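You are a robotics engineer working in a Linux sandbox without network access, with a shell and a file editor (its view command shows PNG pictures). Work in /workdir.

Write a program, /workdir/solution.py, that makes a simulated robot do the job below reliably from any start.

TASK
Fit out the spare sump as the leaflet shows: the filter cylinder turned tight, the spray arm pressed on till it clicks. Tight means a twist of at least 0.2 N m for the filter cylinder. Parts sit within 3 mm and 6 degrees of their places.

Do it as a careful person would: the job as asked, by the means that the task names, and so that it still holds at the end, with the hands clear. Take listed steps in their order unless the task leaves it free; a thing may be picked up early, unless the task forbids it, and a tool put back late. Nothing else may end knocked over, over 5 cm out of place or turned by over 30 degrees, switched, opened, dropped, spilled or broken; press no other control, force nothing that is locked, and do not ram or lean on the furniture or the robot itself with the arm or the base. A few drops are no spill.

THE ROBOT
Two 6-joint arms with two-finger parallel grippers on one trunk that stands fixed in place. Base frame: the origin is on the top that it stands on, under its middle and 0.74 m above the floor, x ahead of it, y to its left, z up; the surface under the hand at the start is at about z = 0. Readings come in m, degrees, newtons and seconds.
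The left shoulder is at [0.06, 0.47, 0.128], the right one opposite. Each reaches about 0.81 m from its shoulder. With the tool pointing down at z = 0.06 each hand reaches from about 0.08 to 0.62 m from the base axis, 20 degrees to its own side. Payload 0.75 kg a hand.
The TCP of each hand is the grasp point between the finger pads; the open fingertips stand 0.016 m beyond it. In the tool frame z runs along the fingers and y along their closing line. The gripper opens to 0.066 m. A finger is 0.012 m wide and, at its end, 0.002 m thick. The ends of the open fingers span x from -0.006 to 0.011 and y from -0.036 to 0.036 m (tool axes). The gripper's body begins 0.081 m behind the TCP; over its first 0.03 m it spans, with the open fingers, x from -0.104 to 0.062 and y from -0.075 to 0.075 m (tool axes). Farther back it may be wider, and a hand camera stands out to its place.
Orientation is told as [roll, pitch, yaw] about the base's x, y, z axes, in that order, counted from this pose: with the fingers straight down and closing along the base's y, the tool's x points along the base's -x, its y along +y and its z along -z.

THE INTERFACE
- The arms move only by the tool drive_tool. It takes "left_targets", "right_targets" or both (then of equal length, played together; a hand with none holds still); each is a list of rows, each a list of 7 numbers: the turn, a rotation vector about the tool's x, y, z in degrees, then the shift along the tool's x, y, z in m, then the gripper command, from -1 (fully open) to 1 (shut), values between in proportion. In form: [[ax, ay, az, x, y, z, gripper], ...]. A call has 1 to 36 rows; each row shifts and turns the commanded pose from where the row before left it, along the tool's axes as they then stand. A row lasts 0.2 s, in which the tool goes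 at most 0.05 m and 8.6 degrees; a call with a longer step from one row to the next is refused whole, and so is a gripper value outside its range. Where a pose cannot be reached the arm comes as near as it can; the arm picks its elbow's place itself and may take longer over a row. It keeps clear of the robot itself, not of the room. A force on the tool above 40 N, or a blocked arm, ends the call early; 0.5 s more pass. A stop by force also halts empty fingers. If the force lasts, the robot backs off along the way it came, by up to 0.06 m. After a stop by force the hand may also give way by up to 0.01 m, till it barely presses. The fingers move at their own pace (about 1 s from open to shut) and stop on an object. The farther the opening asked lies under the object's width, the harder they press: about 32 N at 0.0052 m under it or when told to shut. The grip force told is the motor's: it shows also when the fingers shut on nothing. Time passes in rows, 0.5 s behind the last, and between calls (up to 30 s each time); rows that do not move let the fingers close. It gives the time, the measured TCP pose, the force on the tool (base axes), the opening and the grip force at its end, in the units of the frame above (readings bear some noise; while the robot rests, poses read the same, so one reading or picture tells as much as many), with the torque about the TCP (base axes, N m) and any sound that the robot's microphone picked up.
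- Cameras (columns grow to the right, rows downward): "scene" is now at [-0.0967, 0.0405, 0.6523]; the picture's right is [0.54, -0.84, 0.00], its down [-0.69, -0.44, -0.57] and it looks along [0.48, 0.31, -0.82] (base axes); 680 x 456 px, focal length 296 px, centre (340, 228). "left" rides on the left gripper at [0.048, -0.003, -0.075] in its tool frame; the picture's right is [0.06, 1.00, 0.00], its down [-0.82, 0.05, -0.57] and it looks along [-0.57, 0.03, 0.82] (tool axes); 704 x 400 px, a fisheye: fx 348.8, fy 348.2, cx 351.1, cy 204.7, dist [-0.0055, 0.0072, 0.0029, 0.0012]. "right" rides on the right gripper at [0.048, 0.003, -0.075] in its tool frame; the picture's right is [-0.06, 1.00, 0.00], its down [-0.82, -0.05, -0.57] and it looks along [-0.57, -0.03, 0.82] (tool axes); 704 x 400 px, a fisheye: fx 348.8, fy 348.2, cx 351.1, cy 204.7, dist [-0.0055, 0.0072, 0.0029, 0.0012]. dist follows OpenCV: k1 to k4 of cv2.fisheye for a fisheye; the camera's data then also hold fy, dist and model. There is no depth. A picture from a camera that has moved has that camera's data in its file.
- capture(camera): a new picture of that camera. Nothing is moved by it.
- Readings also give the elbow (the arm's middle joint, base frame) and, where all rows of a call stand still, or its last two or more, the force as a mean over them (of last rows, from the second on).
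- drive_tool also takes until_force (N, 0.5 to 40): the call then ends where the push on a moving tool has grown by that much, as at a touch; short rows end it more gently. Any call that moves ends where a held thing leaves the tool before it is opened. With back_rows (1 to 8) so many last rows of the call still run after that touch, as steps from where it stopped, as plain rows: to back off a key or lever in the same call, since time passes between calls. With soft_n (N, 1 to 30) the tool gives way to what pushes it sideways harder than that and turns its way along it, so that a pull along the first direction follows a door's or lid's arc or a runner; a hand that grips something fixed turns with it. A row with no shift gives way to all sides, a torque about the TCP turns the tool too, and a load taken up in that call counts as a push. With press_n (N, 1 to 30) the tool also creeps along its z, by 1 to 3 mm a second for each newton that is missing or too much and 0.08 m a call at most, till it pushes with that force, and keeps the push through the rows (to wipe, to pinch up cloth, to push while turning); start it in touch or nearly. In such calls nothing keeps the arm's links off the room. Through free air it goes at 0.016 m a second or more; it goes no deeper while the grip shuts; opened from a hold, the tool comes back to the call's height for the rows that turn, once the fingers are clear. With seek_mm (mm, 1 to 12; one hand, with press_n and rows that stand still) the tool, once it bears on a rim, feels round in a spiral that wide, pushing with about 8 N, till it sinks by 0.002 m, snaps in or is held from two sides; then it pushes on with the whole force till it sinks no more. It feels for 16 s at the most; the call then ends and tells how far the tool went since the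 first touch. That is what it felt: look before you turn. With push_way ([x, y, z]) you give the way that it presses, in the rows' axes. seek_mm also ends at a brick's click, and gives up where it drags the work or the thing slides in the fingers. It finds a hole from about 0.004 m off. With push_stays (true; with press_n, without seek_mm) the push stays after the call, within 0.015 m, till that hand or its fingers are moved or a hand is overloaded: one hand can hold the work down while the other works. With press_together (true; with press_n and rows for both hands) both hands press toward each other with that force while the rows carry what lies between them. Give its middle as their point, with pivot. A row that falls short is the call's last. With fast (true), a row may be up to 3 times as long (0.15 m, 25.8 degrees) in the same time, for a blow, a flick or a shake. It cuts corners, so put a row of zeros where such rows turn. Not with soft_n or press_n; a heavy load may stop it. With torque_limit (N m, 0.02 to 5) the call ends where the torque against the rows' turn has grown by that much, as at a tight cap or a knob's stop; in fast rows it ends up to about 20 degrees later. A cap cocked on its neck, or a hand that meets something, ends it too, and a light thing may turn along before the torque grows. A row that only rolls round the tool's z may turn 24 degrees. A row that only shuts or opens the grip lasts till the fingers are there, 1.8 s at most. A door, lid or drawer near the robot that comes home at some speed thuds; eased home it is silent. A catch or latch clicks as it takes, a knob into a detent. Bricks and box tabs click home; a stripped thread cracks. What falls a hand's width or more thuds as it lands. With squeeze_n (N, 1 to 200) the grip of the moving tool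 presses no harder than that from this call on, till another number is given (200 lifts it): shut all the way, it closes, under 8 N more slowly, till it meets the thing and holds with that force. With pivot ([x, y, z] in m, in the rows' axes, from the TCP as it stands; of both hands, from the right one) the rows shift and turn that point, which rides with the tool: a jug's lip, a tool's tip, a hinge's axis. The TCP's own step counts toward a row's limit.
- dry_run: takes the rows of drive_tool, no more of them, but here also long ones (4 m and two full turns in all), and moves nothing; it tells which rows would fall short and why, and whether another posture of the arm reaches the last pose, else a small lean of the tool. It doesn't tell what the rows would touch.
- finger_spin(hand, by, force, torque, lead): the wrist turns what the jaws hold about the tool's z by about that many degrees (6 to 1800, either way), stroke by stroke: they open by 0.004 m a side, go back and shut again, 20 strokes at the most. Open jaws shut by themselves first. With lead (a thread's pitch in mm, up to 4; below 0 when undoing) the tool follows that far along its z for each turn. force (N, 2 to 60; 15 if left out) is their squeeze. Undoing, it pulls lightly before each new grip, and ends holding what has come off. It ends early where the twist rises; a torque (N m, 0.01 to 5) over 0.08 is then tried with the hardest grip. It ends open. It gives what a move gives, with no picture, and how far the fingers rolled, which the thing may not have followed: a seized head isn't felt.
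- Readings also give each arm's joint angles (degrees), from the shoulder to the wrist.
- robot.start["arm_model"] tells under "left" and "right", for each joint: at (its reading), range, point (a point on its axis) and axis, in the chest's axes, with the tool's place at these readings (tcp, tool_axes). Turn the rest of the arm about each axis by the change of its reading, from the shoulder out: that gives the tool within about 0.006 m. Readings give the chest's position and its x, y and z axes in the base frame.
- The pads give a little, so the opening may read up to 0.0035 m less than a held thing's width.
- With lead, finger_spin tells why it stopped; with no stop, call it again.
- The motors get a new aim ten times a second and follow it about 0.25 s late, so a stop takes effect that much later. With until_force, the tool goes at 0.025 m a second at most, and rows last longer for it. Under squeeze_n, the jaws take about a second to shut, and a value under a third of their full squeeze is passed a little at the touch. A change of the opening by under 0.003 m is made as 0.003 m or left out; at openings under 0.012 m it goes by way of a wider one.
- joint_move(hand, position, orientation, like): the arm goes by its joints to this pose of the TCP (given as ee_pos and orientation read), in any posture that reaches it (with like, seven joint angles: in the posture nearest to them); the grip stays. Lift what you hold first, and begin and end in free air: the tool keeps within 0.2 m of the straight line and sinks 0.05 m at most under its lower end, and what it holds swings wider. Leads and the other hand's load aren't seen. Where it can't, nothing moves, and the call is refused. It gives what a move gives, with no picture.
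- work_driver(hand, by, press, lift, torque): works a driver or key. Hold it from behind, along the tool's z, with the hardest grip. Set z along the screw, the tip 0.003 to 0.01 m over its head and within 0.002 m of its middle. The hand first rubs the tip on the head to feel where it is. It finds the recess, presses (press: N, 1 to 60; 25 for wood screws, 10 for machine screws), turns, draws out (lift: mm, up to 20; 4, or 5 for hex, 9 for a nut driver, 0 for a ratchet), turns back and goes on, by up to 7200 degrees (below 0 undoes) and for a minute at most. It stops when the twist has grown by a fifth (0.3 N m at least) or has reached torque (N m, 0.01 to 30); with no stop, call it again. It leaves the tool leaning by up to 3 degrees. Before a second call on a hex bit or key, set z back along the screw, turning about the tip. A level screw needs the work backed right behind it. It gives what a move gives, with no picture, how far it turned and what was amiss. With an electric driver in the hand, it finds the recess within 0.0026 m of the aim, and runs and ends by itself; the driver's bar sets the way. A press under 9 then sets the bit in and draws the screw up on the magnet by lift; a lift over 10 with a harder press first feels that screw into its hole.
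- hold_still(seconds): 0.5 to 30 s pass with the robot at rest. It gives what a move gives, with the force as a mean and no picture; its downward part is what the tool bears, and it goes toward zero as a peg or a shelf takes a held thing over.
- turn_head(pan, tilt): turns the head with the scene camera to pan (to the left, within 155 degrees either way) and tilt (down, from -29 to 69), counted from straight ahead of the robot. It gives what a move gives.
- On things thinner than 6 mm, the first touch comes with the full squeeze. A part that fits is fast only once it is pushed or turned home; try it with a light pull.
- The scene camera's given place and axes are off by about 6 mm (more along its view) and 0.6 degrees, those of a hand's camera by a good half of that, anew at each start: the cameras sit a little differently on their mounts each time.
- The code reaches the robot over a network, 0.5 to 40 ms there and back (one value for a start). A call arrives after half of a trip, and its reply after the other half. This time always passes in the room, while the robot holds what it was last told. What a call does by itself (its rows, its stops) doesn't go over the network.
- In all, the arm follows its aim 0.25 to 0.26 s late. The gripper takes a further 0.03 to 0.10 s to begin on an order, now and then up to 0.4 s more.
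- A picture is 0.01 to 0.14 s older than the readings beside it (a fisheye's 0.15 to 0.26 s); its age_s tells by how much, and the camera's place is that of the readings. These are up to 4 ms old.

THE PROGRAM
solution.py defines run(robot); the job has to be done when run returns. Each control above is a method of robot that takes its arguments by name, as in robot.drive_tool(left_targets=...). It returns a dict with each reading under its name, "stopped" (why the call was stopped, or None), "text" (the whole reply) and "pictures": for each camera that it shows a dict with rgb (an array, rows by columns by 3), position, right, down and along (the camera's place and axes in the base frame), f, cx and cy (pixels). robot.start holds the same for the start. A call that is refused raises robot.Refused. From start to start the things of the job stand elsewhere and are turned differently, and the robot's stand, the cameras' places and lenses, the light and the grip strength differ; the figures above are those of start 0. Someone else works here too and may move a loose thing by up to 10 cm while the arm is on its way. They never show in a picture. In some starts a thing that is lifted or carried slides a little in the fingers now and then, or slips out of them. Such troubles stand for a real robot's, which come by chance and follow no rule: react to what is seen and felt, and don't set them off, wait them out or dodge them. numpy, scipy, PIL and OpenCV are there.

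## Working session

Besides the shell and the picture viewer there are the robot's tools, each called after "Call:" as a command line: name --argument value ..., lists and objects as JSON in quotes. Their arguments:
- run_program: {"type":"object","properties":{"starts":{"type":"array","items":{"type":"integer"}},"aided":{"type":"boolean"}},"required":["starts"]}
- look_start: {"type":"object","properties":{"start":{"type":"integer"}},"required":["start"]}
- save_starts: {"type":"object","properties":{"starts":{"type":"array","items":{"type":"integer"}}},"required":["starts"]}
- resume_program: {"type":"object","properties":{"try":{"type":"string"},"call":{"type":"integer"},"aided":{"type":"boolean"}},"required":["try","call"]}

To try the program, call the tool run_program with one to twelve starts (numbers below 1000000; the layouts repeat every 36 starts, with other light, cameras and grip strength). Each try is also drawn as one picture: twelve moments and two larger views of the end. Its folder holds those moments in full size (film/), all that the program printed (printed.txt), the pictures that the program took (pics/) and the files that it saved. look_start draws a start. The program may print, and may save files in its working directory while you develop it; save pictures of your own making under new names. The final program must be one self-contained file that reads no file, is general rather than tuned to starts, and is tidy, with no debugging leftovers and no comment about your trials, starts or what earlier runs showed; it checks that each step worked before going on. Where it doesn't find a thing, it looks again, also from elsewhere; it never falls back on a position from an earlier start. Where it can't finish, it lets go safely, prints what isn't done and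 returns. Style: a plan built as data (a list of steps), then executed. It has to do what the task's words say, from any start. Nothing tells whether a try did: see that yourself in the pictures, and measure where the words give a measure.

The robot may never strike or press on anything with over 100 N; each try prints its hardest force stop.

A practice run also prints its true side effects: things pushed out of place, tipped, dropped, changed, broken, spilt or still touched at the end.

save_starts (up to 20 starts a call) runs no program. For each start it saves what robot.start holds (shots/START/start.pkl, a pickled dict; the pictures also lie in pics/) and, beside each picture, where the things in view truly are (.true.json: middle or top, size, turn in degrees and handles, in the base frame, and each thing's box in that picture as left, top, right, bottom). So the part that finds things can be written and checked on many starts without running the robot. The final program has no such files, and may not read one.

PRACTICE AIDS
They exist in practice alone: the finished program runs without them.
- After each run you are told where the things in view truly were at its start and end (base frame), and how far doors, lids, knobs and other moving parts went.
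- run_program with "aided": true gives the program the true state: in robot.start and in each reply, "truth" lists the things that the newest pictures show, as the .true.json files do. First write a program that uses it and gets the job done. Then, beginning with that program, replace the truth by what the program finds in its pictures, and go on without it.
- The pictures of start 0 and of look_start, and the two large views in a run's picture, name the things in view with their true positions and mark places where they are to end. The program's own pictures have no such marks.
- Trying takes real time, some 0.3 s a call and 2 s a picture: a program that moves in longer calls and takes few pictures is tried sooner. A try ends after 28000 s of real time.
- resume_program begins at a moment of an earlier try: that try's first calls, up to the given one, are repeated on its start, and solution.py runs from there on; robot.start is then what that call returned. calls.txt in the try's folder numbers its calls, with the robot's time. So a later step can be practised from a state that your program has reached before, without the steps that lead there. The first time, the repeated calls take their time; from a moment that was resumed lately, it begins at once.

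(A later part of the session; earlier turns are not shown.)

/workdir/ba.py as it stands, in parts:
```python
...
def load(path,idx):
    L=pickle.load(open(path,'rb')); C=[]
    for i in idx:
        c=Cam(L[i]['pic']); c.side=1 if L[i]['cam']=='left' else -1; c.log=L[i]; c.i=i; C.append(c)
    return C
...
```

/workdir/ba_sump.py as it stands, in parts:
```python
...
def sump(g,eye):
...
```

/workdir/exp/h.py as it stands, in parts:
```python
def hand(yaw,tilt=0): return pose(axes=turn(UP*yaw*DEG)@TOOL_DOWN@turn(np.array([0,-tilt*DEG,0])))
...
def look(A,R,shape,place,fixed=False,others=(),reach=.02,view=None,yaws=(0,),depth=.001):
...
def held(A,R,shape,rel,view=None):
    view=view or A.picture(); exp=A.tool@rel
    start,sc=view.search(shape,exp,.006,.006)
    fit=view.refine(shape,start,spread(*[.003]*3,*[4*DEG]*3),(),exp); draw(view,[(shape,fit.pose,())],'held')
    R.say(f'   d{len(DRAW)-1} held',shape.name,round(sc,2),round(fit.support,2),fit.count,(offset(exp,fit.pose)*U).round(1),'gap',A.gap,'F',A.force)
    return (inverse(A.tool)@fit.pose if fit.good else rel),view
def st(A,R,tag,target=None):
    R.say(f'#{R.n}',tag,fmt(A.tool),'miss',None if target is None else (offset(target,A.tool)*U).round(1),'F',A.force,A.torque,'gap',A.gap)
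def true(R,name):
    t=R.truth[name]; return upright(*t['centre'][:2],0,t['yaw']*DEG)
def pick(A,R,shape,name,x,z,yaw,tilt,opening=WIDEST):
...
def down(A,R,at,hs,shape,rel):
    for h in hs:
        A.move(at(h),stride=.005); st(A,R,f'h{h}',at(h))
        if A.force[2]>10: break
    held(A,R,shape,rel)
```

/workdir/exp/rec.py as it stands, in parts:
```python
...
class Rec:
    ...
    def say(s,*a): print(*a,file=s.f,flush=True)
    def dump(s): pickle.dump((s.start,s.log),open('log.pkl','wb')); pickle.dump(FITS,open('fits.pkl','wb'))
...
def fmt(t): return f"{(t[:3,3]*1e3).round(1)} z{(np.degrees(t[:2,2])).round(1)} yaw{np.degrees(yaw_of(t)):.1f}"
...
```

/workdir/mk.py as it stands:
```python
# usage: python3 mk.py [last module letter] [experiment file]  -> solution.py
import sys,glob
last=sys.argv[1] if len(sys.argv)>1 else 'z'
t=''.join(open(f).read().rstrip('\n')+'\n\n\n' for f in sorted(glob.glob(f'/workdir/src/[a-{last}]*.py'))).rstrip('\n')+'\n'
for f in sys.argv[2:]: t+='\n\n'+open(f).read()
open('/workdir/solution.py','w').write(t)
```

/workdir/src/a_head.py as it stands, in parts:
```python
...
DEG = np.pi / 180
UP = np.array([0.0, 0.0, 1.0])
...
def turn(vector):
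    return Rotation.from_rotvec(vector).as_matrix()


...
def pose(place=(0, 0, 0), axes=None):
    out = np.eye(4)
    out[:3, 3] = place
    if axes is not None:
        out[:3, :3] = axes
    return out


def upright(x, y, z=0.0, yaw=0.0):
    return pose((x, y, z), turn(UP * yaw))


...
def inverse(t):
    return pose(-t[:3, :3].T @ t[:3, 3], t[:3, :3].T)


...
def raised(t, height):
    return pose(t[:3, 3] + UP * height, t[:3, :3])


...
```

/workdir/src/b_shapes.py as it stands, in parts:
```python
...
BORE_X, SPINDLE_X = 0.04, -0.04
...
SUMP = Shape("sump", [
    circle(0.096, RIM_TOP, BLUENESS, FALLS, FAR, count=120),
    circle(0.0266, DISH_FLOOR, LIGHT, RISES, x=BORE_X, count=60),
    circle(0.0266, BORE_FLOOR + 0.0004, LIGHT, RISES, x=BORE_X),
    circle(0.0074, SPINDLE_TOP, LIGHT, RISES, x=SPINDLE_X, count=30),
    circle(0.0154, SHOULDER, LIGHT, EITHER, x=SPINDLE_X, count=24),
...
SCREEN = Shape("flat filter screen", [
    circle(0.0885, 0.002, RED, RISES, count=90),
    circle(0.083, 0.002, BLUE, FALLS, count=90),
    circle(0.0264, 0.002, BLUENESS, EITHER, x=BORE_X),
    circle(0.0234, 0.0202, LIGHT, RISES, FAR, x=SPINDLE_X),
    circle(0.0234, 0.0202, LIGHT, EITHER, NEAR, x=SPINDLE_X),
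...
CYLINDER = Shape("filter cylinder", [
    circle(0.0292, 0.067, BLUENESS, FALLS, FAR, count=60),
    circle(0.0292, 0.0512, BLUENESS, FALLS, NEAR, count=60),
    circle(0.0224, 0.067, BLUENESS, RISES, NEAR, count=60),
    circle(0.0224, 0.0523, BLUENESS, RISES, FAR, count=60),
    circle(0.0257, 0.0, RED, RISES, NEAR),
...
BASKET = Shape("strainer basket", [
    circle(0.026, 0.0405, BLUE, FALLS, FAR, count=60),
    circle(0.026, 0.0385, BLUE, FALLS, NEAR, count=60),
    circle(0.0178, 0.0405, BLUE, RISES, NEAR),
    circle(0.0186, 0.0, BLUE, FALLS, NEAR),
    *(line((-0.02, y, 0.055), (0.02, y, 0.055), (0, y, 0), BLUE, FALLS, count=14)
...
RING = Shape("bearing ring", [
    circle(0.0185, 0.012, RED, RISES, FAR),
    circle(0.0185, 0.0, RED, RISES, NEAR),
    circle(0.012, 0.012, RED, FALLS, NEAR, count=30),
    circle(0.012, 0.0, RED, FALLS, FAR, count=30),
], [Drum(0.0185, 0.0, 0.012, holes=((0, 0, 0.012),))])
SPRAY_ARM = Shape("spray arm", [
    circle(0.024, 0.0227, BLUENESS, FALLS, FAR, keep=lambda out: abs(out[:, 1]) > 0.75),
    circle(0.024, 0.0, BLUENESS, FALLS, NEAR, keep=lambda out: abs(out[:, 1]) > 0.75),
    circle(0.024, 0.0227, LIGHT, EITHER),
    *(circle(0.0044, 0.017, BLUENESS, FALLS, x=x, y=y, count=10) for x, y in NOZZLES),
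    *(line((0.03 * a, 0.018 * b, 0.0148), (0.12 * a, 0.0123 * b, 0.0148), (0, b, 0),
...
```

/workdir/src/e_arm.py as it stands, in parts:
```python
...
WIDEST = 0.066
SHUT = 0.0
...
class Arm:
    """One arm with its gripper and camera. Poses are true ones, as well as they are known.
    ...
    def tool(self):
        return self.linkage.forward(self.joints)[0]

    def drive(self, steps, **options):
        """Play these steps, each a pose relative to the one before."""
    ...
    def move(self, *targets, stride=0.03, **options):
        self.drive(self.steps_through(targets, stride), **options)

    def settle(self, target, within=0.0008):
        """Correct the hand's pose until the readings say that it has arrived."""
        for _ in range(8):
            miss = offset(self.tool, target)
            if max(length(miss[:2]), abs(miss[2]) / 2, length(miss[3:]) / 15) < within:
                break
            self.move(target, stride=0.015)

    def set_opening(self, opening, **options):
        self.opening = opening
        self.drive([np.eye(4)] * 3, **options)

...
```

```bash
cd /workdir && cat runs/012*/log.txt | cut -c1-200 | tail -n +22; cat runs/012*/calls.txt | tail -12
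```

```text
#45 h0.068 [ 309.  -115.7   93.2] z[-13.3   5.6] yaw-20.1 miss [ 1.4 -0.4  4.9  0.5 -0.5 -0.2] F [ 2.7  0.2 13.1] [-0.26  0.22  0.18] gap 0.0456
   d9 held flat filter screen 0.25 0.43 72 [ 0.2 -0.4  1.  -0.4 -0.2 -0.3] gap 0.0456 F [ 2.8 -0.6 12.1]
   d10 look flat filter screen 0.87 0.69 133 [ 308.7 -157.7   72.9] z[ 0. -0.] yaw-88.4 slack [-0.6 -0.3  0.3  4.5  1.2 -2. ]
   d11 look filter cylinder 0.94 0.81 80 [ 444.9 -404.9   -0.4] z[-0.2 -0.1] yaw0.0 slack [-0.6 -0.3  0.2  4.5  1.3 -1.9]
   d12 look filter cylinder 0.99 0.7 88 [ 444.5 -405.    -0.2] z[-0. -0.] yaw-2.8 slack [-0.6 -0.3  0.2  4.5  1.3 -1.9]
   d13 look filter cylinder 0.98 0.67 85 [ 444.3 -405.3    0.1] z[-0.  -0.1] yaw-6.2 slack [-0.6 -0.3  0.2  4.5  1.3 -1.9]
#64 above [ 447.1 -405.2   92.2] z[ 0.1 -0. ] yaw-166.5 miss [-0.1 -0.6  0.1 -0.1 -0.1 -0.3] F [1.7 0.8 1.1] [-0.04  0.02 -0.05] gap 0.0661
#65 down [ 447.2 -404.4   69. ] z[-0.2  0.2] yaw-166.2 miss [0.  0.3 1.9 0.1 0.2 0. ] F [0.5 0.7 2.2] [-0.04  0.07  0.  ] gap 0.0661
#65 settled [ 447.2 -404.4   69. ] z[-0.2  0.2] yaw-166.2 miss [0.  0.3 1.9 0.1 0.2 0. ] F [0.5 0.7 2.2] [-0.04  0.07  0.  ] gap 0.0661
#66 shut [ 447.3 -404.4   68.1] z[-0.1  0.3] yaw-166.1 miss [0.2 0.3 1.  0.2 0.1 0.1] F [-0.1  0.4  5.8] [-0.14  0.07 -0.04] gap 0.0578
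   d14 held filter cylinder 0.88 0.87 99 [-0.9 -0.2  1.9 -0.2 -0.2 -0. ] gap 0.0578 F [0.4 0.4 5.7]
   d15 held filter cylinder 0.96 0.91 101 [ 0.1 -0.2 -0.1 -0.2  0.   0. ] gap 0.0578 F [-1.3 -1.  -3.1]
   d16 held filter cylinder 0.8 0.81 91 [-1.3 -0.1  0.6 -0.3  1.2 -0. ] gap 0.0578 F [-2.8 -3.5 -1.3]
   d17 look flat filter screen 0.5 0.65 57 [ 308.6 -158.    72.6] z[ 0. -0.] yaw-89.1 slack [-0.6 -0.3  0.3  4.5  1.2 -1.8]
#77 over [ 312.6 -195.6  146.5] z[0.9 1.3] yaw-180.0 miss [-0.2  0.6  0.3  0.3 -0.1  0.1] F [1.8 3.9 0. ] [-0.06  0.04 -0.01] gap 0.0578
   d18 held filter cylinder 0.84 0.83 93 [ 0.1  0.3 -0.1  0.4 -0.1 -0. ] gap 0.0578 F [2.3 2.6 0.6]
#80 h0.072 [ 314.2 -196.5  139.3] z[0.7 0.9] yaw179.9 miss [ 1.4 -0.3  1.1 -0.1  0.1 -0. ] F [0.2 1.4 1.7] [-0.09  0.01  0.03] gap 0.0578
#81 h0.066 [ 313.4 -196.8  131.5] z[0.9 0.8] yaw179.9 miss [ 0.6 -0.6 -0.7 -0.2 -0.  -0. ] F [-0.2 -0.5  1.2] [-0.18  0.04 -0.04] gap 0.0578
#82 h0.05 [ 313.3 -196.9  116.7] z[0.8 0.8] yaw-180.0 miss [ 0.5 -0.7  0.6 -0.3  0.   0.1] F [-0.5 -1.7  2.3] [-0.17  0.1  -0.03] gap 0.0578
#83 h0.03 [ 313.3 -196.9   96.8] z[0.8 0.7] yaw179.9 miss [ 0.5 -0.7  0.6 -0.3  0.1  0. ] F [-1.6 -1.5  2.6] [-0.17  0.14  0.05] gap 0.0578
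#84 h0.025 [ 313.9 -198.2   95.2] z[1.1 0.9] yaw179.9 miss [ 1.1 -2.1  4.1 -0.1 -0.3 -0. ] F [-3.9 -5.  16.6] [-0.66  0.21 -0.05] gap 0.0578
   d19 held filter cylinder 0.88 0.86 98 [-0.3 -0.3 -2.2 -0.1  0.3 -0. ] gap 0.0578 F [-4.7 -6.  16.9]
rel [[ 0.34255145 -0.93949756 -0.00232167  0.04222872]
 [ 0.93948623  0.34255881 -0.00465159  0.00151218]
 [ 0.0051655  -0.00058771  0.99998649  0.02905256]
 [ 0.          0.          0.          1.        ]]
#89 turn [ 313.9 -198.7   95. ] z[1.3 0.9] yaw172.1 miss None F [-6.6 -8.1 17.1] [-0.5   0.15  0.11] gap 0.0578
#90 turn [ 313.7 -199.2   94.8] z[1.2 0.8] yaw164.2 miss None F [-5.6 -7.6 14.7] [-0.36  0.09  0.15] gap 0.0578
#91 turn [ 313.6 -199.7   94.4] z[1.2 0.8] yaw156.2 miss None F [-6.4 -9.5 15.8] [-0.55  0.2   0.15] gap 0.0578
#92 turn [ 313.4 -200.1   94.3] z[1.1 0.7] yaw147.9 miss None F [-6.8 -7.7 15.5] [-0.42  0.24  0.13] gap 0.0578
83 88.0 s drive_tool
84 88.9 s drive_tool
85 90.0 s hold_still
86 90.0 s capture
87 90.8 s drive_tool
88 91.5 s drive_tool
89 92.5 s drive_tool
90 93.4 s drive_tool
91 94.3 s drive_tool
92 95.3 s drive_tool
93 96.3 s hold_still
94 96.3 s capture
```

```bash
cd /workdir && cat > exp/e5.py <<'EOF'
def body(R):
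    R.say(list(R.start.keys()))
    r=R.drive_tool(right_targets=[[0,0,-8,0,0,-.0007,1]]*4); R.say(r['text'])
    for i in range(8):
        r=R.finger_spin(hand='right',by=60,force=25,torque=0.3); R.say(r['right_ee_pos'],r['right_orientation'],r['right_ft_force'],r['right_torque'],r['right_finger_gap'],r['t'])
        R.say([ (t['centre'],t['yaw'],t['tilt']) for t in R.capture(camera='right')['truth'] if t['name']=='filter cylinder'])
def run(robot):
    R=Rec(robot)
    try: body(R)
    finally: R.dump()
EOF
python3 mk.py e exp/rec.py exp/h.py exp/e5.py
```

```text
(no output)
```

Call:
resume_program --try "012_start2" --call 93 --aided true

```text
start 2: the program ran to its end; ended at 164 s after 17 calls; force stops 0; side effects: none; picture: runs/013_start2/film.png
truly, at the start (base frame, m): flat filter screen middle [0.289, 0.066, 0.011], turned 171.0 degrees; bearing ring middle [0.275, -0.395, 0.006], turned -15.0 degrees; strainer basket middle [0.365, -0.492, 0.028], turned -73.0 degrees; short spray arm middle [0.36, -0.323, 0.013], turned -1.0 degrees; filter cylinder middle [0.45, -0.415, 0.034], turned -75.0 degrees; thumb nut middle [0.26, -0.651, 0.124], turned -90.0 degrees; leaflet middle [0.618, 0.525, 0.133], turned -90.0 degrees; scrap tray middle [0.26, -0.537, 0.013], turned -92.0 degrees; chrome cover middle [0.385, 0.31, 0.011], turned 90.0 degrees; stem cap middle [0.24, 0.465, 0.008], turned 90.0 degrees; chrome cover middle [0.465, 0.307, 0.011], turned 90.0 degrees; pump housing middle [0.247, -0.705, 0.111], turned -90.0 degrees; chrome cover middle [0.305, 0.307, 0.011], turned 90.0 degrees; thumb nut middle [0.26, -0.759, 0.124], turned -90.0 degrees; blue handwheel middle [0.406, 0.222, 0.008], turned -90.0 degrees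; green handwheel middle [0.32, 0.222, 0.008], turned -56.0 degrees
truly, at the end (base frame, m): flat filter screen middle [0.32, -0.165, 0.083], turned -91.0 degrees; bearing ring middle [0.275, -0.395, 0.006], turned -15.0 degrees; strainer basket middle [0.365, -0.492, 0.028], turned -73.0 degrees; short spray arm middle [0.36, -0.323, 0.013], turned -1.0 degrees; filter cylinder middle [0.32, -0.205, 0.058], turned 102.0 degrees; leaflet middle [0.619, -0.165, 0.133], turned -90.0 degrees; leaflet middle [0.618, 0.525, 0.133], turned -90.0 degrees; chrome cover middle [0.385, 0.31, 0.011], turned 90.0 degrees; stem cap middle [0.24, 0.465, 0.008], turned 90.0 degrees; chrome cover middle [0.465, 0.307, 0.011], turned 90.0 degrees; chrome cover middle [0.305, 0.307, 0.011], turned 90.0 degrees; scrap tray middle [0.26, -0.537, 0.013], turned -92.0 degrees; blue handwheel middle [0.406, 0.222, 0.008], turned -90.0 degrees; green handwheel middle [0.32, 0.222, 0.008], turned -56.0 degrees; red handwheel middle [0.492, 0.222, 0.008], turned -73.0 degrees
```

```bash
cd /workdir && cat runs/013*/log.txt | cut -c1-500
```

```text
['stopped', 'text', 't', 'left_ee_pos', 'left_orientation', 'left_ft_force', 'left_mean force', 'left_torque', 'left_finger_gap', 'left_grip_force', 'left_joint angles', 'left_elbow', 'right_ee_pos', 'right_orientation', 'right_ft_force', 'right_mean force', 'right_torque', 'right_finger_gap', 'right_grip_force', 'right_joint angles', 'right_elbow', 'chest position', 'chest axes', 'head pan, tilt', 'truth', 'pictures', 'arm_model']
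t: 97.6
left_ee_pos: [0.3967, 0.4691, 0.2998]
left_orientation: [0.3, 1.1, 0.1]
left_ft_force: [0.1, -0.4, -0.8]
left_torque: [-0.03, 0.0, 0.0]
left_finger_gap: 0.0661
left_grip_force: 0.1
left_joint angles: [0.3, -2.0, 0.0, 78.6, -0.3, 104.6, 0.3]
left_elbow: [0.1089, 0.4701, 0.43]
right_ee_pos: [0.3255, -0.2007, 0.0951]
right_orientation: [-0.5, -5.0, -0.5]
right_ft_force: [-3.6, -4.0, 9.0]
right_torque: [-0.1, 0.23, -0.11]
right_finger_gap: 0.0578
right_grip_force: 32.1
right_joint angles: [47.5, 6.8, 0.0, 107.8, -4.5, 62.5, 50.0]
right_elbow: [0.124, -0.4001, 0.4191]
right joints allow a turn about the tool's z of: [120.0, -220.0]
chest position: [0.0001, 0.0001, 0.1282]
chest axes: [[1.0, 0.0, 0.0001], [0.0, 1.0, -0.0001], [-0.0001, 0.0001, 1.0]]
head pan, tilt: [-21.6, 50.4]
#2 finger_spin {'hand': 'right', 'by': 60, 'force': 25, 'torque': 0.3} None ['fingers rolled: 60.0', 'strokes: 1']
[0.3249, -0.2008, 0.0923] [4.0, -2.8, -59.7] [1.6, -0.2, 0.8] [-0.02, 0.08, 0.02] 0.0661 104.0
[([0.32, -0.205, 0.06], -147.0, 0)]
#4 finger_spin {'hand': 'right', 'by': 60, 'force': 25, 'torque': 0.3} None ['fingers rolled: 60.0', 'strokes: 2']
[0.3199, -0.1994, 0.0911] [3.4, -3.4, -57.8] [-0.3, -0.4, -0.9] [-0.01, -0.07, 0.0] 0.0661 116.6
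[([0.32, -0.205, 0.059], 154.0, 0)]
#6 finger_spin {'hand': 'right', 'by': 60, 'force': 25, 'torque': 0.3} the grip shut on nothing ['fingers rolled: 40.0', 'strokes: 2', 'stopped: the grip shut on nothing']
[0.325, -0.1978, 0.1064] [2.3, -3.8, -48.3] [0.1, -0.7, 0.3] [0.03, -0.02, 0.01] 0.0 153.3
[([0.32, -0.205, 0.058], 102.0, 0)]
#8 finger_spin {'hand': 'right', 'by': 60, 'force': 25, 'torque': 0.3} the jaws are shut, and hold nothing ['fingers rolled: 0.0', 'strokes: 0', 'stopped: the jaws are shut, and hold nothing']
[0.325, -0.1978, 0.1063] [2.3, -3.8, -48.3] [-0.6, 0.3, -0.4] [0.06, -0.04, -0.03] 0.0 155.4
[([0.32, -0.205, 0.058], 102.0, 0)]
#10 finger_spin {'hand': 'right', 'by': 60, 'force': 25, 'torque': 0.3} the jaws are shut, and hold nothing ['fingers rolled: 0.0', 'strokes: 0', 'stopped: the jaws are shut, and hold nothing']
[0.325, -0.1979, 0.1062] [2.2, -3.8, -48.3] [-1.4, -0.1, -0.7] [0.01, -0.04, -0.04] 0.0 157.5
[([0.32, -0.205, 0.058], 102.0, 0)]
#12 finger_spin {'hand': 'right', 'by': 60, 'force': 25, 'torque': 0.3} the jaws are shut, and hold nothing ['fingers rolled: 0.0', 'strokes: 0', 'stopped: the jaws are shut, and hold nothing']
[0.325, -0.1979, 0.1061] [2.2, -3.8, -48.3] [0.0, 0.2, 0.4] [0.0, -0.06, -0.03] 0.0 159.6
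[([0.32, -0.205, 0.058], 102.0, 0)]
#14 finger_spin {'hand': 'right', 'by': 60, 'force': 25, 'torque': 0.3} the jaws are shut, and hold nothing ['fingers rolled: 0.0', 'strokes: 0', 'stopped: the jaws are shut, and hold nothing']
[0.3249, -0.198, 0.106] [2.2, -3.8, -48.3] [-1.1, 0.3, -0.1] [0.01, -0.04, 0.0] 0.0 161.6
[([0.32, -0.205, 0.058], 102.0, 0)]
#16 finger_spin {'hand': 'right', 'by': 60, 'force': 25, 'torque': 0.3} the jaws are shut, and hold nothing ['fingers rolled: 0.0', 'strokes: 0', 'stopped: the jaws are shut, and hold nothing']
[0.3249, -0.198, 0.1059] [2.2, -3.8, -48.3] [-0.1, -0.9, -0.1] [-0.01, -0.02, -0.03] 0.0 163.7
[([0.32, -0.205, 0.058], 102.0, 0)]
```

View /workdir/runs/013_start2/film.png

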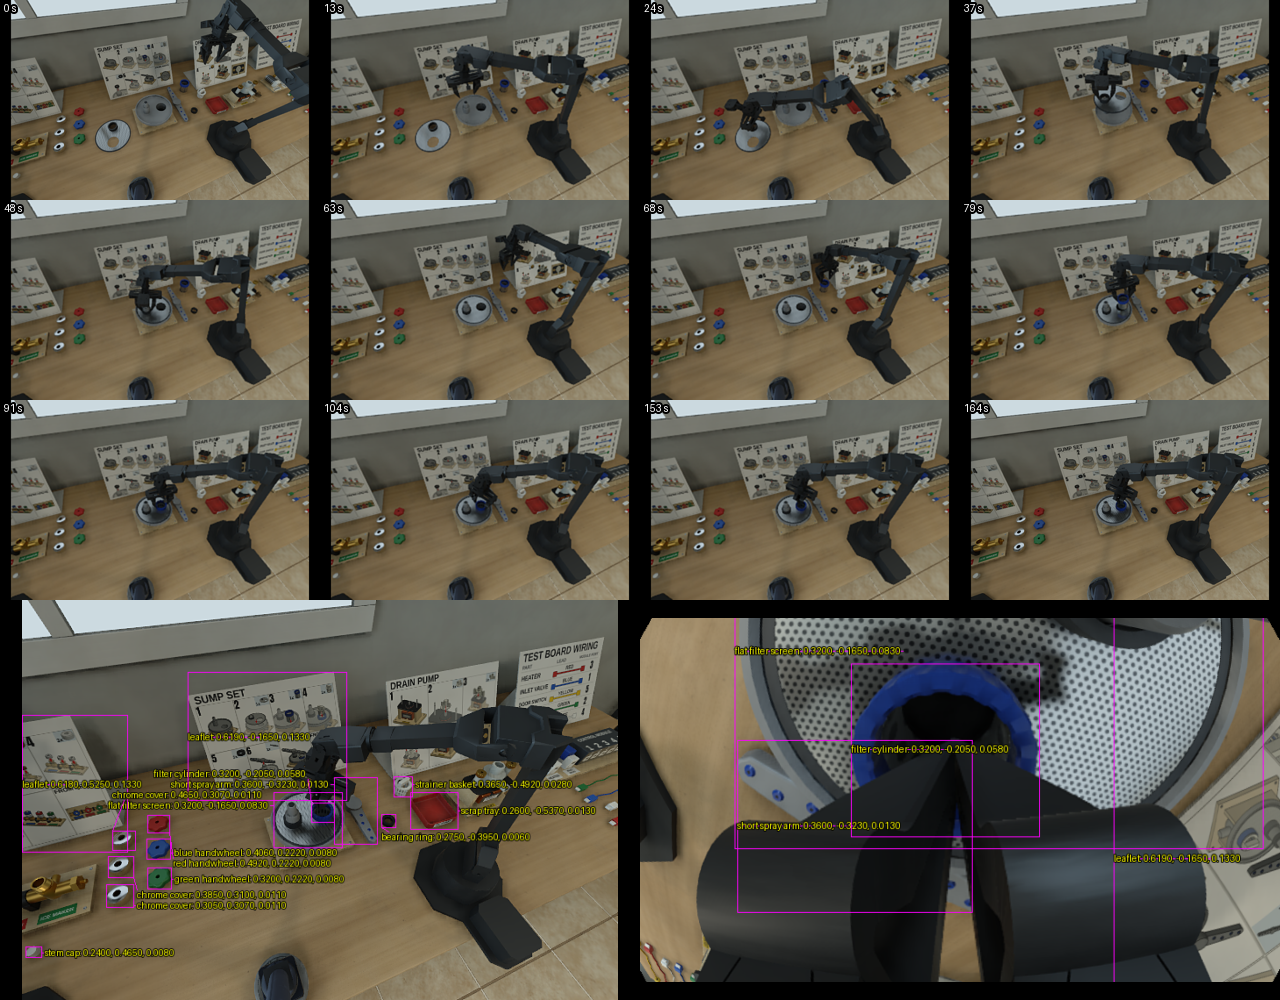

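```bash
cd /workdir && cat > exp/e5.py <<'EOF'
def body(R):
    A=Arm(R,'right'); A.slack=np.array([-0.6,-0.3,0.3,4.5,1.2,-1.8])*DEG; A.doubt*=.02; A.opening=0
    A.drive([pose((0,0,-.004))]); A.set_opening(WIDEST); A.move(raised(A.tool,.08)); A.move(pose((.31,-.196,.17))@hand(50))
    A.sump=upright(.309,-.156,0,-np.pi/2); S=look(A,R,SUMP,A.sump,True,others=[(SCREEN,raised(A.sump,.072)),(CYLINDER,A.sump@upright(.04,0,.027))],reach=.005)
    C=S@upright(.04,0,.027,np.pi/2)
    def at(yaw,h=0): return raised(C@hand(yaw)@pose((-.002,0,-.067)),h)
    total=0
    for s in range(4):
        if s==0: A.move(at(120,.03)); A.settle(at(120,.03)); A.move(at(120),stride=.008)
        else: A.move(*[at(y) for y in range(15,121,15)])
        A.settle(at(120)); st(A,R,'around',at(120)); A.set_opening(SHUT); st(A,R,'shut',at(120))
        for y in range(115,14,-5):
            A.drive([pose(axes=turn(UP*2.5*DEG))]*2+[np.eye(4)]*0); total+=5
            R.say(total,fmt(A.tool),A.force,A.torque[2],[(t['centre'][2],t['yaw']) for t in A.reply['truth'] if t['name']=='filter cylinder'])
            if A.torque[2]>1.0: return
        A.set_opening(WIDEST); C=raised(C,-.0012)
def run(robot):
    R=Rec(robot)
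    try: body(R)
    finally: R.dump()
EOF
python3 mk.py e exp/rec.py exp/h.py exp/e5.py
```

```text
(no output)
```

Call:
resume_program --try "012_start2" --call 93 --aided true

```text
start 2: the program ran to its end; ended at 152 s after 51 calls; force stops 0; side effects: sump cylinder is still touched; picture: runs/014_start2/film.png
truly, at the start (base frame, m): flat filter screen middle [0.289, 0.066, 0.011], turned 171.0 degrees; bearing ring middle [0.275, -0.395, 0.006], turned -15.0 degrees; strainer basket middle [0.365, -0.492, 0.028], turned -73.0 degrees; short spray arm middle [0.36, -0.323, 0.013], turned -1.0 degrees; filter cylinder middle [0.45, -0.415, 0.034], turned -75.0 degrees; thumb nut middle [0.26, -0.651, 0.124], turned -90.0 degrees; leaflet middle [0.618, 0.525, 0.133], turned -90.0 degrees; scrap tray middle [0.26, -0.537, 0.013], turned -92.0 degrees; chrome cover middle [0.385, 0.31, 0.011], turned 90.0 degrees; stem cap middle [0.24, 0.465, 0.008], turned 90.0 degrees; chrome cover middle [0.465, 0.307, 0.011], turned 90.0 degrees; pump housing middle [0.247, -0.705, 0.111], turned -90.0 degrees; chrome cover middle [0.305, 0.307, 0.011], turned 90.0 degrees; thumb nut middle [0.26, -0.759, 0.124], turned -90.0 degrees; blue handwheel middle [0.406, 0.222, 0.008], turned -90.0 degrees; green handwheel middle [0.32, 0.222, 0.008], turned -56.0 degrees
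truly, at the end (base frame, m): flat filter screen middle [0.32, -0.164, 0.083], turned -89.0 degrees; bearing ring middle [0.275, -0.395, 0.006], turned -15.0 degrees; strainer basket middle [0.365, -0.492, 0.028], turned -73.0 degrees; short spray arm middle [0.36, -0.323, 0.013], turned -1.0 degrees; filter cylinder middle [0.32, -0.205, 0.058], turned 92.0 degrees; leaflet middle [0.619, -0.165, 0.133], turned -90.0 degrees; leaflet middle [0.618, 0.525, 0.133], turned -90.0 degrees; chrome cover middle [0.385, 0.31, 0.011], turned 90.0 degrees; stem cap middle [0.24, 0.465, 0.008], turned 90.0 degrees; chrome cover middle [0.465, 0.307, 0.011], turned 90.0 degrees; chrome cover middle [0.305, 0.307, 0.011], turned 90.0 degrees; scrap tray middle [0.26, -0.537, 0.013], turned -92.0 degrees; blue handwheel middle [0.406, 0.222, 0.008], turned -90.0 degrees; green handwheel middle [0.32, 0.222, 0.008], turned -56.0 degrees; red handwheel middle [0.492, 0.222, 0.008], turned -73.0 degrees
```

```bash
cd /workdir && cat runs/014*/log.txt | cut -c1-200
```

```text
   d0 look sump 0.83 1.0 103 [ 309.5 -157.4   -0.2] z[-0.2 -0.1] yaw-89.9 slack [-0.6 -0.3  0.3  4.6  1.2 -1.8]
#12 around [ 308.2 -195.3   93.8] z[0.1 0.1] yaw-59.7 miss [-0.1  0.5  0.   0.1  0.1  0.2] F [0.1 0.5 0.5] [-0.03  0.08 -0.01] gap 0.0661
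#13 shut [ 308.5 -195.6   93.2] z[0.2 0.1] yaw-59.6 miss [ 0.2  0.1 -0.5  0.  -0.   0.3] F [2.  2.1 4.3] [-0.16  0.15 -0.08] gap 0.0578
5 [ 308.7 -195.4   93.1] z[0.2 0.2] yaw-64.0 [1.7 2.3 6.6] 0.11 [(0.06, -124.0)]
10 [ 308.8 -195.3   93. ] z[0.3 0.2] yaw-69.6 [1.1 3.7 4.5] 0.08 [(0.06, -130.0)]
15 [ 309.  -195.2   92.9] z[0.3 0.2] yaw-74.0 [2.5 2.2 1. ] 0.1 [(0.06, -134.0)]
20 [ 309.2 -195.2   92.8] z[0.3 0.3] yaw-78.9 [2.7 2.2 0.5] 0.08 [(0.06, -139.0)]
25 [ 309.5 -195.3   92.7] z[0.3 0.4] yaw-84.4 [1.9 1.9 3.1] 0.06 [(0.06, -144.0)]
30 [ 309.7 -195.3   92.6] z[0.3 0.4] yaw-89.2 [2.4 1.7 2.6] 0.1 [(0.06, -149.0)]
35 [ 309.9 -195.3   92.6] z[0.4 0.4] yaw-94.5 [1.9 1.8 2.7] 0.09 [(0.06, -154.0)]
40 [ 310.  -195.3   92.5] z[0.4 0.4] yaw-99.1 [2.3 2.3 0.8] 0.13 [(0.059, -159.0)]
45 [ 310.2 -195.3   92.4] z[0.5 0.4] yaw-104.2 [3.6 4.2 2.1] 0.09 [(0.059, -164.0)]
50 [ 310.4 -195.3   92.3] z[0.5 0.4] yaw-109.3 [3.8 4.3 2.1] 0.1 [(0.059, -169.0)]
55 [ 310.5 -195.4   92.3] z[0.5 0.4] yaw-114.1 [3.3 2.9 2.7] 0.09 [(0.059, -174.0)]
60 [ 310.7 -195.6   92.3] z[0.5 0.4] yaw-119.2 [4.8 2.9 2. ] 0.09 [(0.059, -179.0)]
65 [ 311.  -195.6   92.2] z[0.5 0.4] yaw-124.3 [5.7 2.9 3. ] 0.07 [(0.059, 176.0)]
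70 [ 311.  -195.8   92.2] z[0.6 0.4] yaw-129.4 [4.  2.6 2.5] 0.08 [(0.059, 171.0)]
75 [ 311.3 -195.9   92.1] z[0.6 0.3] yaw-134.3 [3.9 4.  3. ] 0.1 [(0.059, 166.0)]
80 [ 311.2 -196.1   91.9] z[0.7 0.3] yaw-139.4 [3.3 1.8 1.2] 0.07 [(0.059, 161.0)]
85 [ 311.4 -196.3   91.9] z[0.8 0.3] yaw-144.4 [ 2.8  2.7 -1. ] 0.05 [(0.059, 156.0)]
90 [ 311.5 -196.4   91.8] z[0.8 0.2] yaw-149.1 [3.3 2.5 0.9] 0.08 [(0.059, 151.0)]
95 [ 311.6 -196.6   91.7] z[0.7 0.2] yaw-154.4 [4.  2.3 2.1] 0.06 [(0.059, 146.0)]
100 [ 312.  -196.8   91.3] z[0.8 0.2] yaw-159.2 [3.2 1.5 0. ] 0.11 [(0.058, 141.0)]
105 [ 312.  -197.    91.3] z[0.7 0.2] yaw-164.0 [3.6 2.7 0.5] 0.1 [(0.058, 136.0)]
#40 around [ 308.7 -195.2   92.3] z[0.1 0. ] yaw-60.1 miss [ 0.4  0.5 -0.2 -0.1  0.1 -0.2] F [-2.4 -3.9 -0.2] [-0.05  0.07  0.03] gap 0.0661
#41 shut [ 308.6 -195.    92.4] z[0.2 0.1] yaw-60.2 miss [ 0.3  0.8 -0.1 -0.  -0.  -0.3] F [-1.9 -3.9  1.7] [ 0.05 -0.07 -0.06] gap 0.0559
110 [ 308.8 -194.9   92.3] z[0.1 0. ] yaw-64.6 [-2.  -3.5  1.1] 0.07 [(0.058, 131.0)]
115 [ 309.  -194.8   92.2] z[0.2 0.1] yaw-69.7 [-1.1 -3.3 -0.1] 0.07 [(0.058, 126.0)]
120 [ 309.2 -194.8   92.2] z[ 0.3 -0. ] yaw-74.9 [ 1.  -2.3  0.2] 0.08 [(0.058, 121.0)]
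125 [ 309.3 -194.6   92.2] z[0.2 0. ] yaw-79.8 [ 1.6 -2.3 -0.3] 0.16 [(0.058, 116.0)]
130 [ 309.5 -194.6   92.1] z[ 0.3 -0.1] yaw-84.4 [ 1.2 -2.8  0.3] 0.24 [(0.058, 111.0)]
135 [ 309.8 -194.5   92. ] z[ 0.3 -0. ] yaw-89.6 [ 1.6 -2.8 -0.7] 0.3 [(0.058, 106.0)]
140 [ 309.9 -194.5   92. ] z[ 0.3 -0.1] yaw-93.9 [ 2.5 -0.9  0.7] 0.42 [(0.058, 102.0)]
145 [ 310.2 -194.5   91.9] z[ 0.3 -0.1] yaw-98.9 [ 0.  -3.3  0. ] 0.43 [(0.058, 97.0)]
150 [ 310.6 -194.6   91.7] z[ 0.3 -0.1] yaw-103.4 [ 1.4 -2.3  0.2] 0.93 [(0.058, 93.0)]
155 [ 310.8 -194.2   91.7] z[ 0.6 -0.3] yaw-105.8 [ 2.3 -3.2 -0.1] 1.83 [(0.058, 92.0)]
```

```bash
cd /workdir && cat > exp/e6.py <<'EOF'
def body(R):
    A=Arm(R,'right'); A.slack=np.array([-0.6,-0.3,0.3,4.5,1.2,-1.8])*DEG; A.doubt*=.02; A.opening=0
    R.truth.update({t['name']:t for t in __import__('json').load(open('/workdir/shots/2/pics/000_scene.true.json'))['things'] if t['name'] not in R.truth}) if 0 else None
    for n,c,y in (('bearing ring',[.275,-.395,0],0),('strainer basket',[.365,-.492,0],-73),('short spray arm',[.36,-.323,0],-1)): R.truth[n]=dict(centre=c,yaw=y)
    A.drive([pose((0,0,-.004))]); A.set_opening(WIDEST); A.move(raised(A.tool,.08)); A.move(pose((.31,-.196,.17))@hand(50))
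    A.sump=upright(.309,-.156,0,-np.pi/2); oth=[(SCREEN,raised(A.sump,.072)),(CYLINDER,A.sump@upright(.04,0,.027))]
    S=look(A,R,SUMP,A.sump,True,others=oth,reach=.005)
    C=S@upright(.04,0,.027,np.pi/2)
    def at(yaw,h=0): return raised(C@hand(yaw)@pose((-.001,0,-.067)),h)
    for s in range(4):
        if s==0: A.move(at(120,.03)); A.settle(at(120,.03)); A.move(at(120),stride=.008)
        else: A.move(*[at(y) for y in range(15,121,15)])
        A.settle(at(120)); A.set_opening(SHUT); st(A,R,'shut',at(120))
        A.drive([pose((0,0,.00004),turn(UP*3*DEG))]*35,torque_limit=.25); st(A,R,'turned'); R.say([(t['centre'][2],t['yaw']) for t in A.reply['truth'] if t['name']=='filter cylinder'])
        if A.reply['stopped']:
            for i in range(12):
                A.drive([pose(axes=turn(UP*2*DEG))]); st(A,R,'more'); R.say([(t['centre'][2],t['yaw']) for t in A.reply['truth'] if t['name']=='filter cylinder'])
                if A.torque[2]>.6: break
            break
        A.set_opening(WIDEST); C=raised(C,-.0012)
    A.set_opening(WIDEST); A.move(raised(A.tool,.04),stride=.01)
    oth[1]=(CYLINDER,S@upright(.04,0,.025)); look(A,R,CYLINDER,oth[1][1],others=[(SUMP,S),oth[0]],reach=.004)
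    rel=pick(A,R,BASKET,'strainer basket',0,.051,107,0,.04)
    A.move(raised(A.tool,.1))
    def at(h): return S@upright(BORE_X,0,h,0)@inverse(rel)
    A.move(at(.12)); rel,v=held(A,R,BASKET,rel); look(A,R,SUMP,A.sump,True,others=oth+[(BASKET,A.tool@rel)],reach=.004,view=v)
    A.move(at(.10),stride=.01); A.settle(at(.10)); st(A,R,'over',at(.10))
    down(A,R,at,(.085,.07,.06,.055,.052,.049,.046,.043,.04,.037),BASKET,rel)
    A.set_opening(.03); A.move(raised(A.tool,.04)); A.set_opening(WIDEST); look(A,R,BASKET,S@upright(BORE_X,0,.0535),others=[(SUMP,S)]+oth,reach=.004,depth=.006); oth.append((BASKET,S@upright(BORE_X,0,.0535)))
    rel=pick(A,R,RING,'bearing ring',0,.010,0,0,.055)
    A.move(raised(A.tool,.14))
    def at(h): return S@upright(SPINDLE_X,0,h,np.pi/2)@inverse(rel)
    A.move(at(.165)); rel,v=held(A,R,RING,rel); S=look(A,R,SUMP,A.sump,True,others=oth+[(RING,A.tool@rel)],reach=.004,view=v)
    A.move(at(.152),stride=.01); A.settle(at(.152)); st(A,R,'over',at(.152)); held(A,R,RING,rel)
    down(A,R,at,(.145,.14,.135,.125,.119,.116,.113,.11,.107),RING,rel)
    A.set_opening(.05); A.move(raised(A.tool,.05)); A.set_opening(WIDEST); look(A,R,RING,S@upright(SPINDLE_X,0,.116),others=[(SUMP,S)]+oth,reach=.004,depth=.006); oth.append((RING,S@upright(SPINDLE_X,0,.116)))
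    rel=pick(A,R,SPRAY_ARM,'short spray arm',0,.012,20,0,.06)
    A.move(raised(A.tool,.14))
    def at(h): return S@upright(SPINDLE_X,0,h,np.pi)@inverse(rel)
    A.move(at(.17)); rel,v=held(A,R,SPRAY_ARM,rel); S=look(A,R,SUMP,A.sump,True,others=oth+[(SPRAY_ARM,A.tool@rel)],reach=.004,view=v)
    A.move(at(.152),stride=.01); A.settle(at(.152)); st(A,R,'over',at(.152)); held(A,R,SPRAY_ARM,rel)
    down(A,R,at,(.145,.14,.135,.132,.129,.126,.123),SPRAY_ARM,rel)
    for i in range(6):
        A.drive([pose((0,0,.001))]*3); st(A,R,'press',at(.128))
    held(A,R,SPRAY_ARM,rel)
    A.move(A.tool); A.set_opening(WIDEST); A.move(raised(A.tool,.05)); look(A,R,SPRAY_ARM,S@upright(SPINDLE_X,0,.128),reach=.004,depth=.006)
def run(robot):
    R=Rec(robot)
    try: body(R)
    finally: R.dump()
EOF
python3 mk.py e exp/rec.py exp/h.py exp/e6.py
```

```text
(no output)
```

Call:
resume_program --try "012_start2" --call 93 --aided true

```text
start 2: the program ran to its end; ended at 264 s after 157 calls; force stops 0; side effects: none; picture: runs/015_start2/film.png
truly, at the start (base frame, m): flat filter screen middle [0.289, 0.066, 0.011], turned 171.0 degrees; bearing ring middle [0.275, -0.395, 0.006], turned -15.0 degrees; strainer basket middle [0.365, -0.492, 0.028], turned -73.0 degrees; short spray arm middle [0.36, -0.323, 0.013], turned -1.0 degrees; filter cylinder middle [0.45, -0.415, 0.034], turned -75.0 degrees; thumb nut middle [0.26, -0.651, 0.124], turned -90.0 degrees; leaflet middle [0.618, 0.525, 0.133], turned -90.0 degrees; scrap tray middle [0.26, -0.537, 0.013], turned -92.0 degrees; chrome cover middle [0.385, 0.31, 0.011], turned 90.0 degrees; stem cap middle [0.24, 0.465, 0.008], turned 90.0 degrees; chrome cover middle [0.465, 0.307,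 0.011], turned 90.0 degrees; pump housing middle [0.247, -0.705, 0.111], turned -90.0 degrees; chrome cover middle [0.305, 0.307, 0.011], turned 90.0 degrees; thumb nut middle [0.26, -0.759, 0.124], turned -90.0 degrees; blue handwheel middle [0.406, 0.222, 0.008], turned -90.0 degrees; green handwheel middle [0.32, 0.222, 0.008], turned -56.0 degrees
truly, at the end (base frame, m): flat filter screen middle [0.32, -0.164, 0.083], turned -89.0 degrees; bearing ring middle [0.32, -0.124, 0.122], turned -23.0 degrees; strainer basket middle [0.317, -0.21, 0.106], turned -96.0 degrees; short spray arm middle [0.321, -0.124, 0.147], turned 93.0 degrees; filter cylinder middle [0.32, -0.205, 0.058], turned 93.0 degrees; leaflet middle [0.619, -0.165, 0.133], turned -90.0 degrees; leaflet middle [0.618, 0.525, 0.133], turned -90.0 degrees; chrome cover middle [0.385, 0.31, 0.011], turned 90.0 degrees; stem cap middle [0.24, 0.465, 0.008], turned 90.0 degrees; chrome cover middle [0.465, 0.307, 0.011], turned 90.0 degrees; chrome cover middle [0.305, 0.307, 0.011], turned 90.0 degrees; blue handwheel middle [0.406, 0.222, 0.008], turned -90.0 degrees; green handwheel middle [0.32, 0.222, 0.008], turned -56.0 degrees; red handwheel middle [0.492, 0.222, 0.008], turned -73.0 degrees; scrap tray middle [0.26, -0.537, 0.013], turned -92.0 degrees
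```

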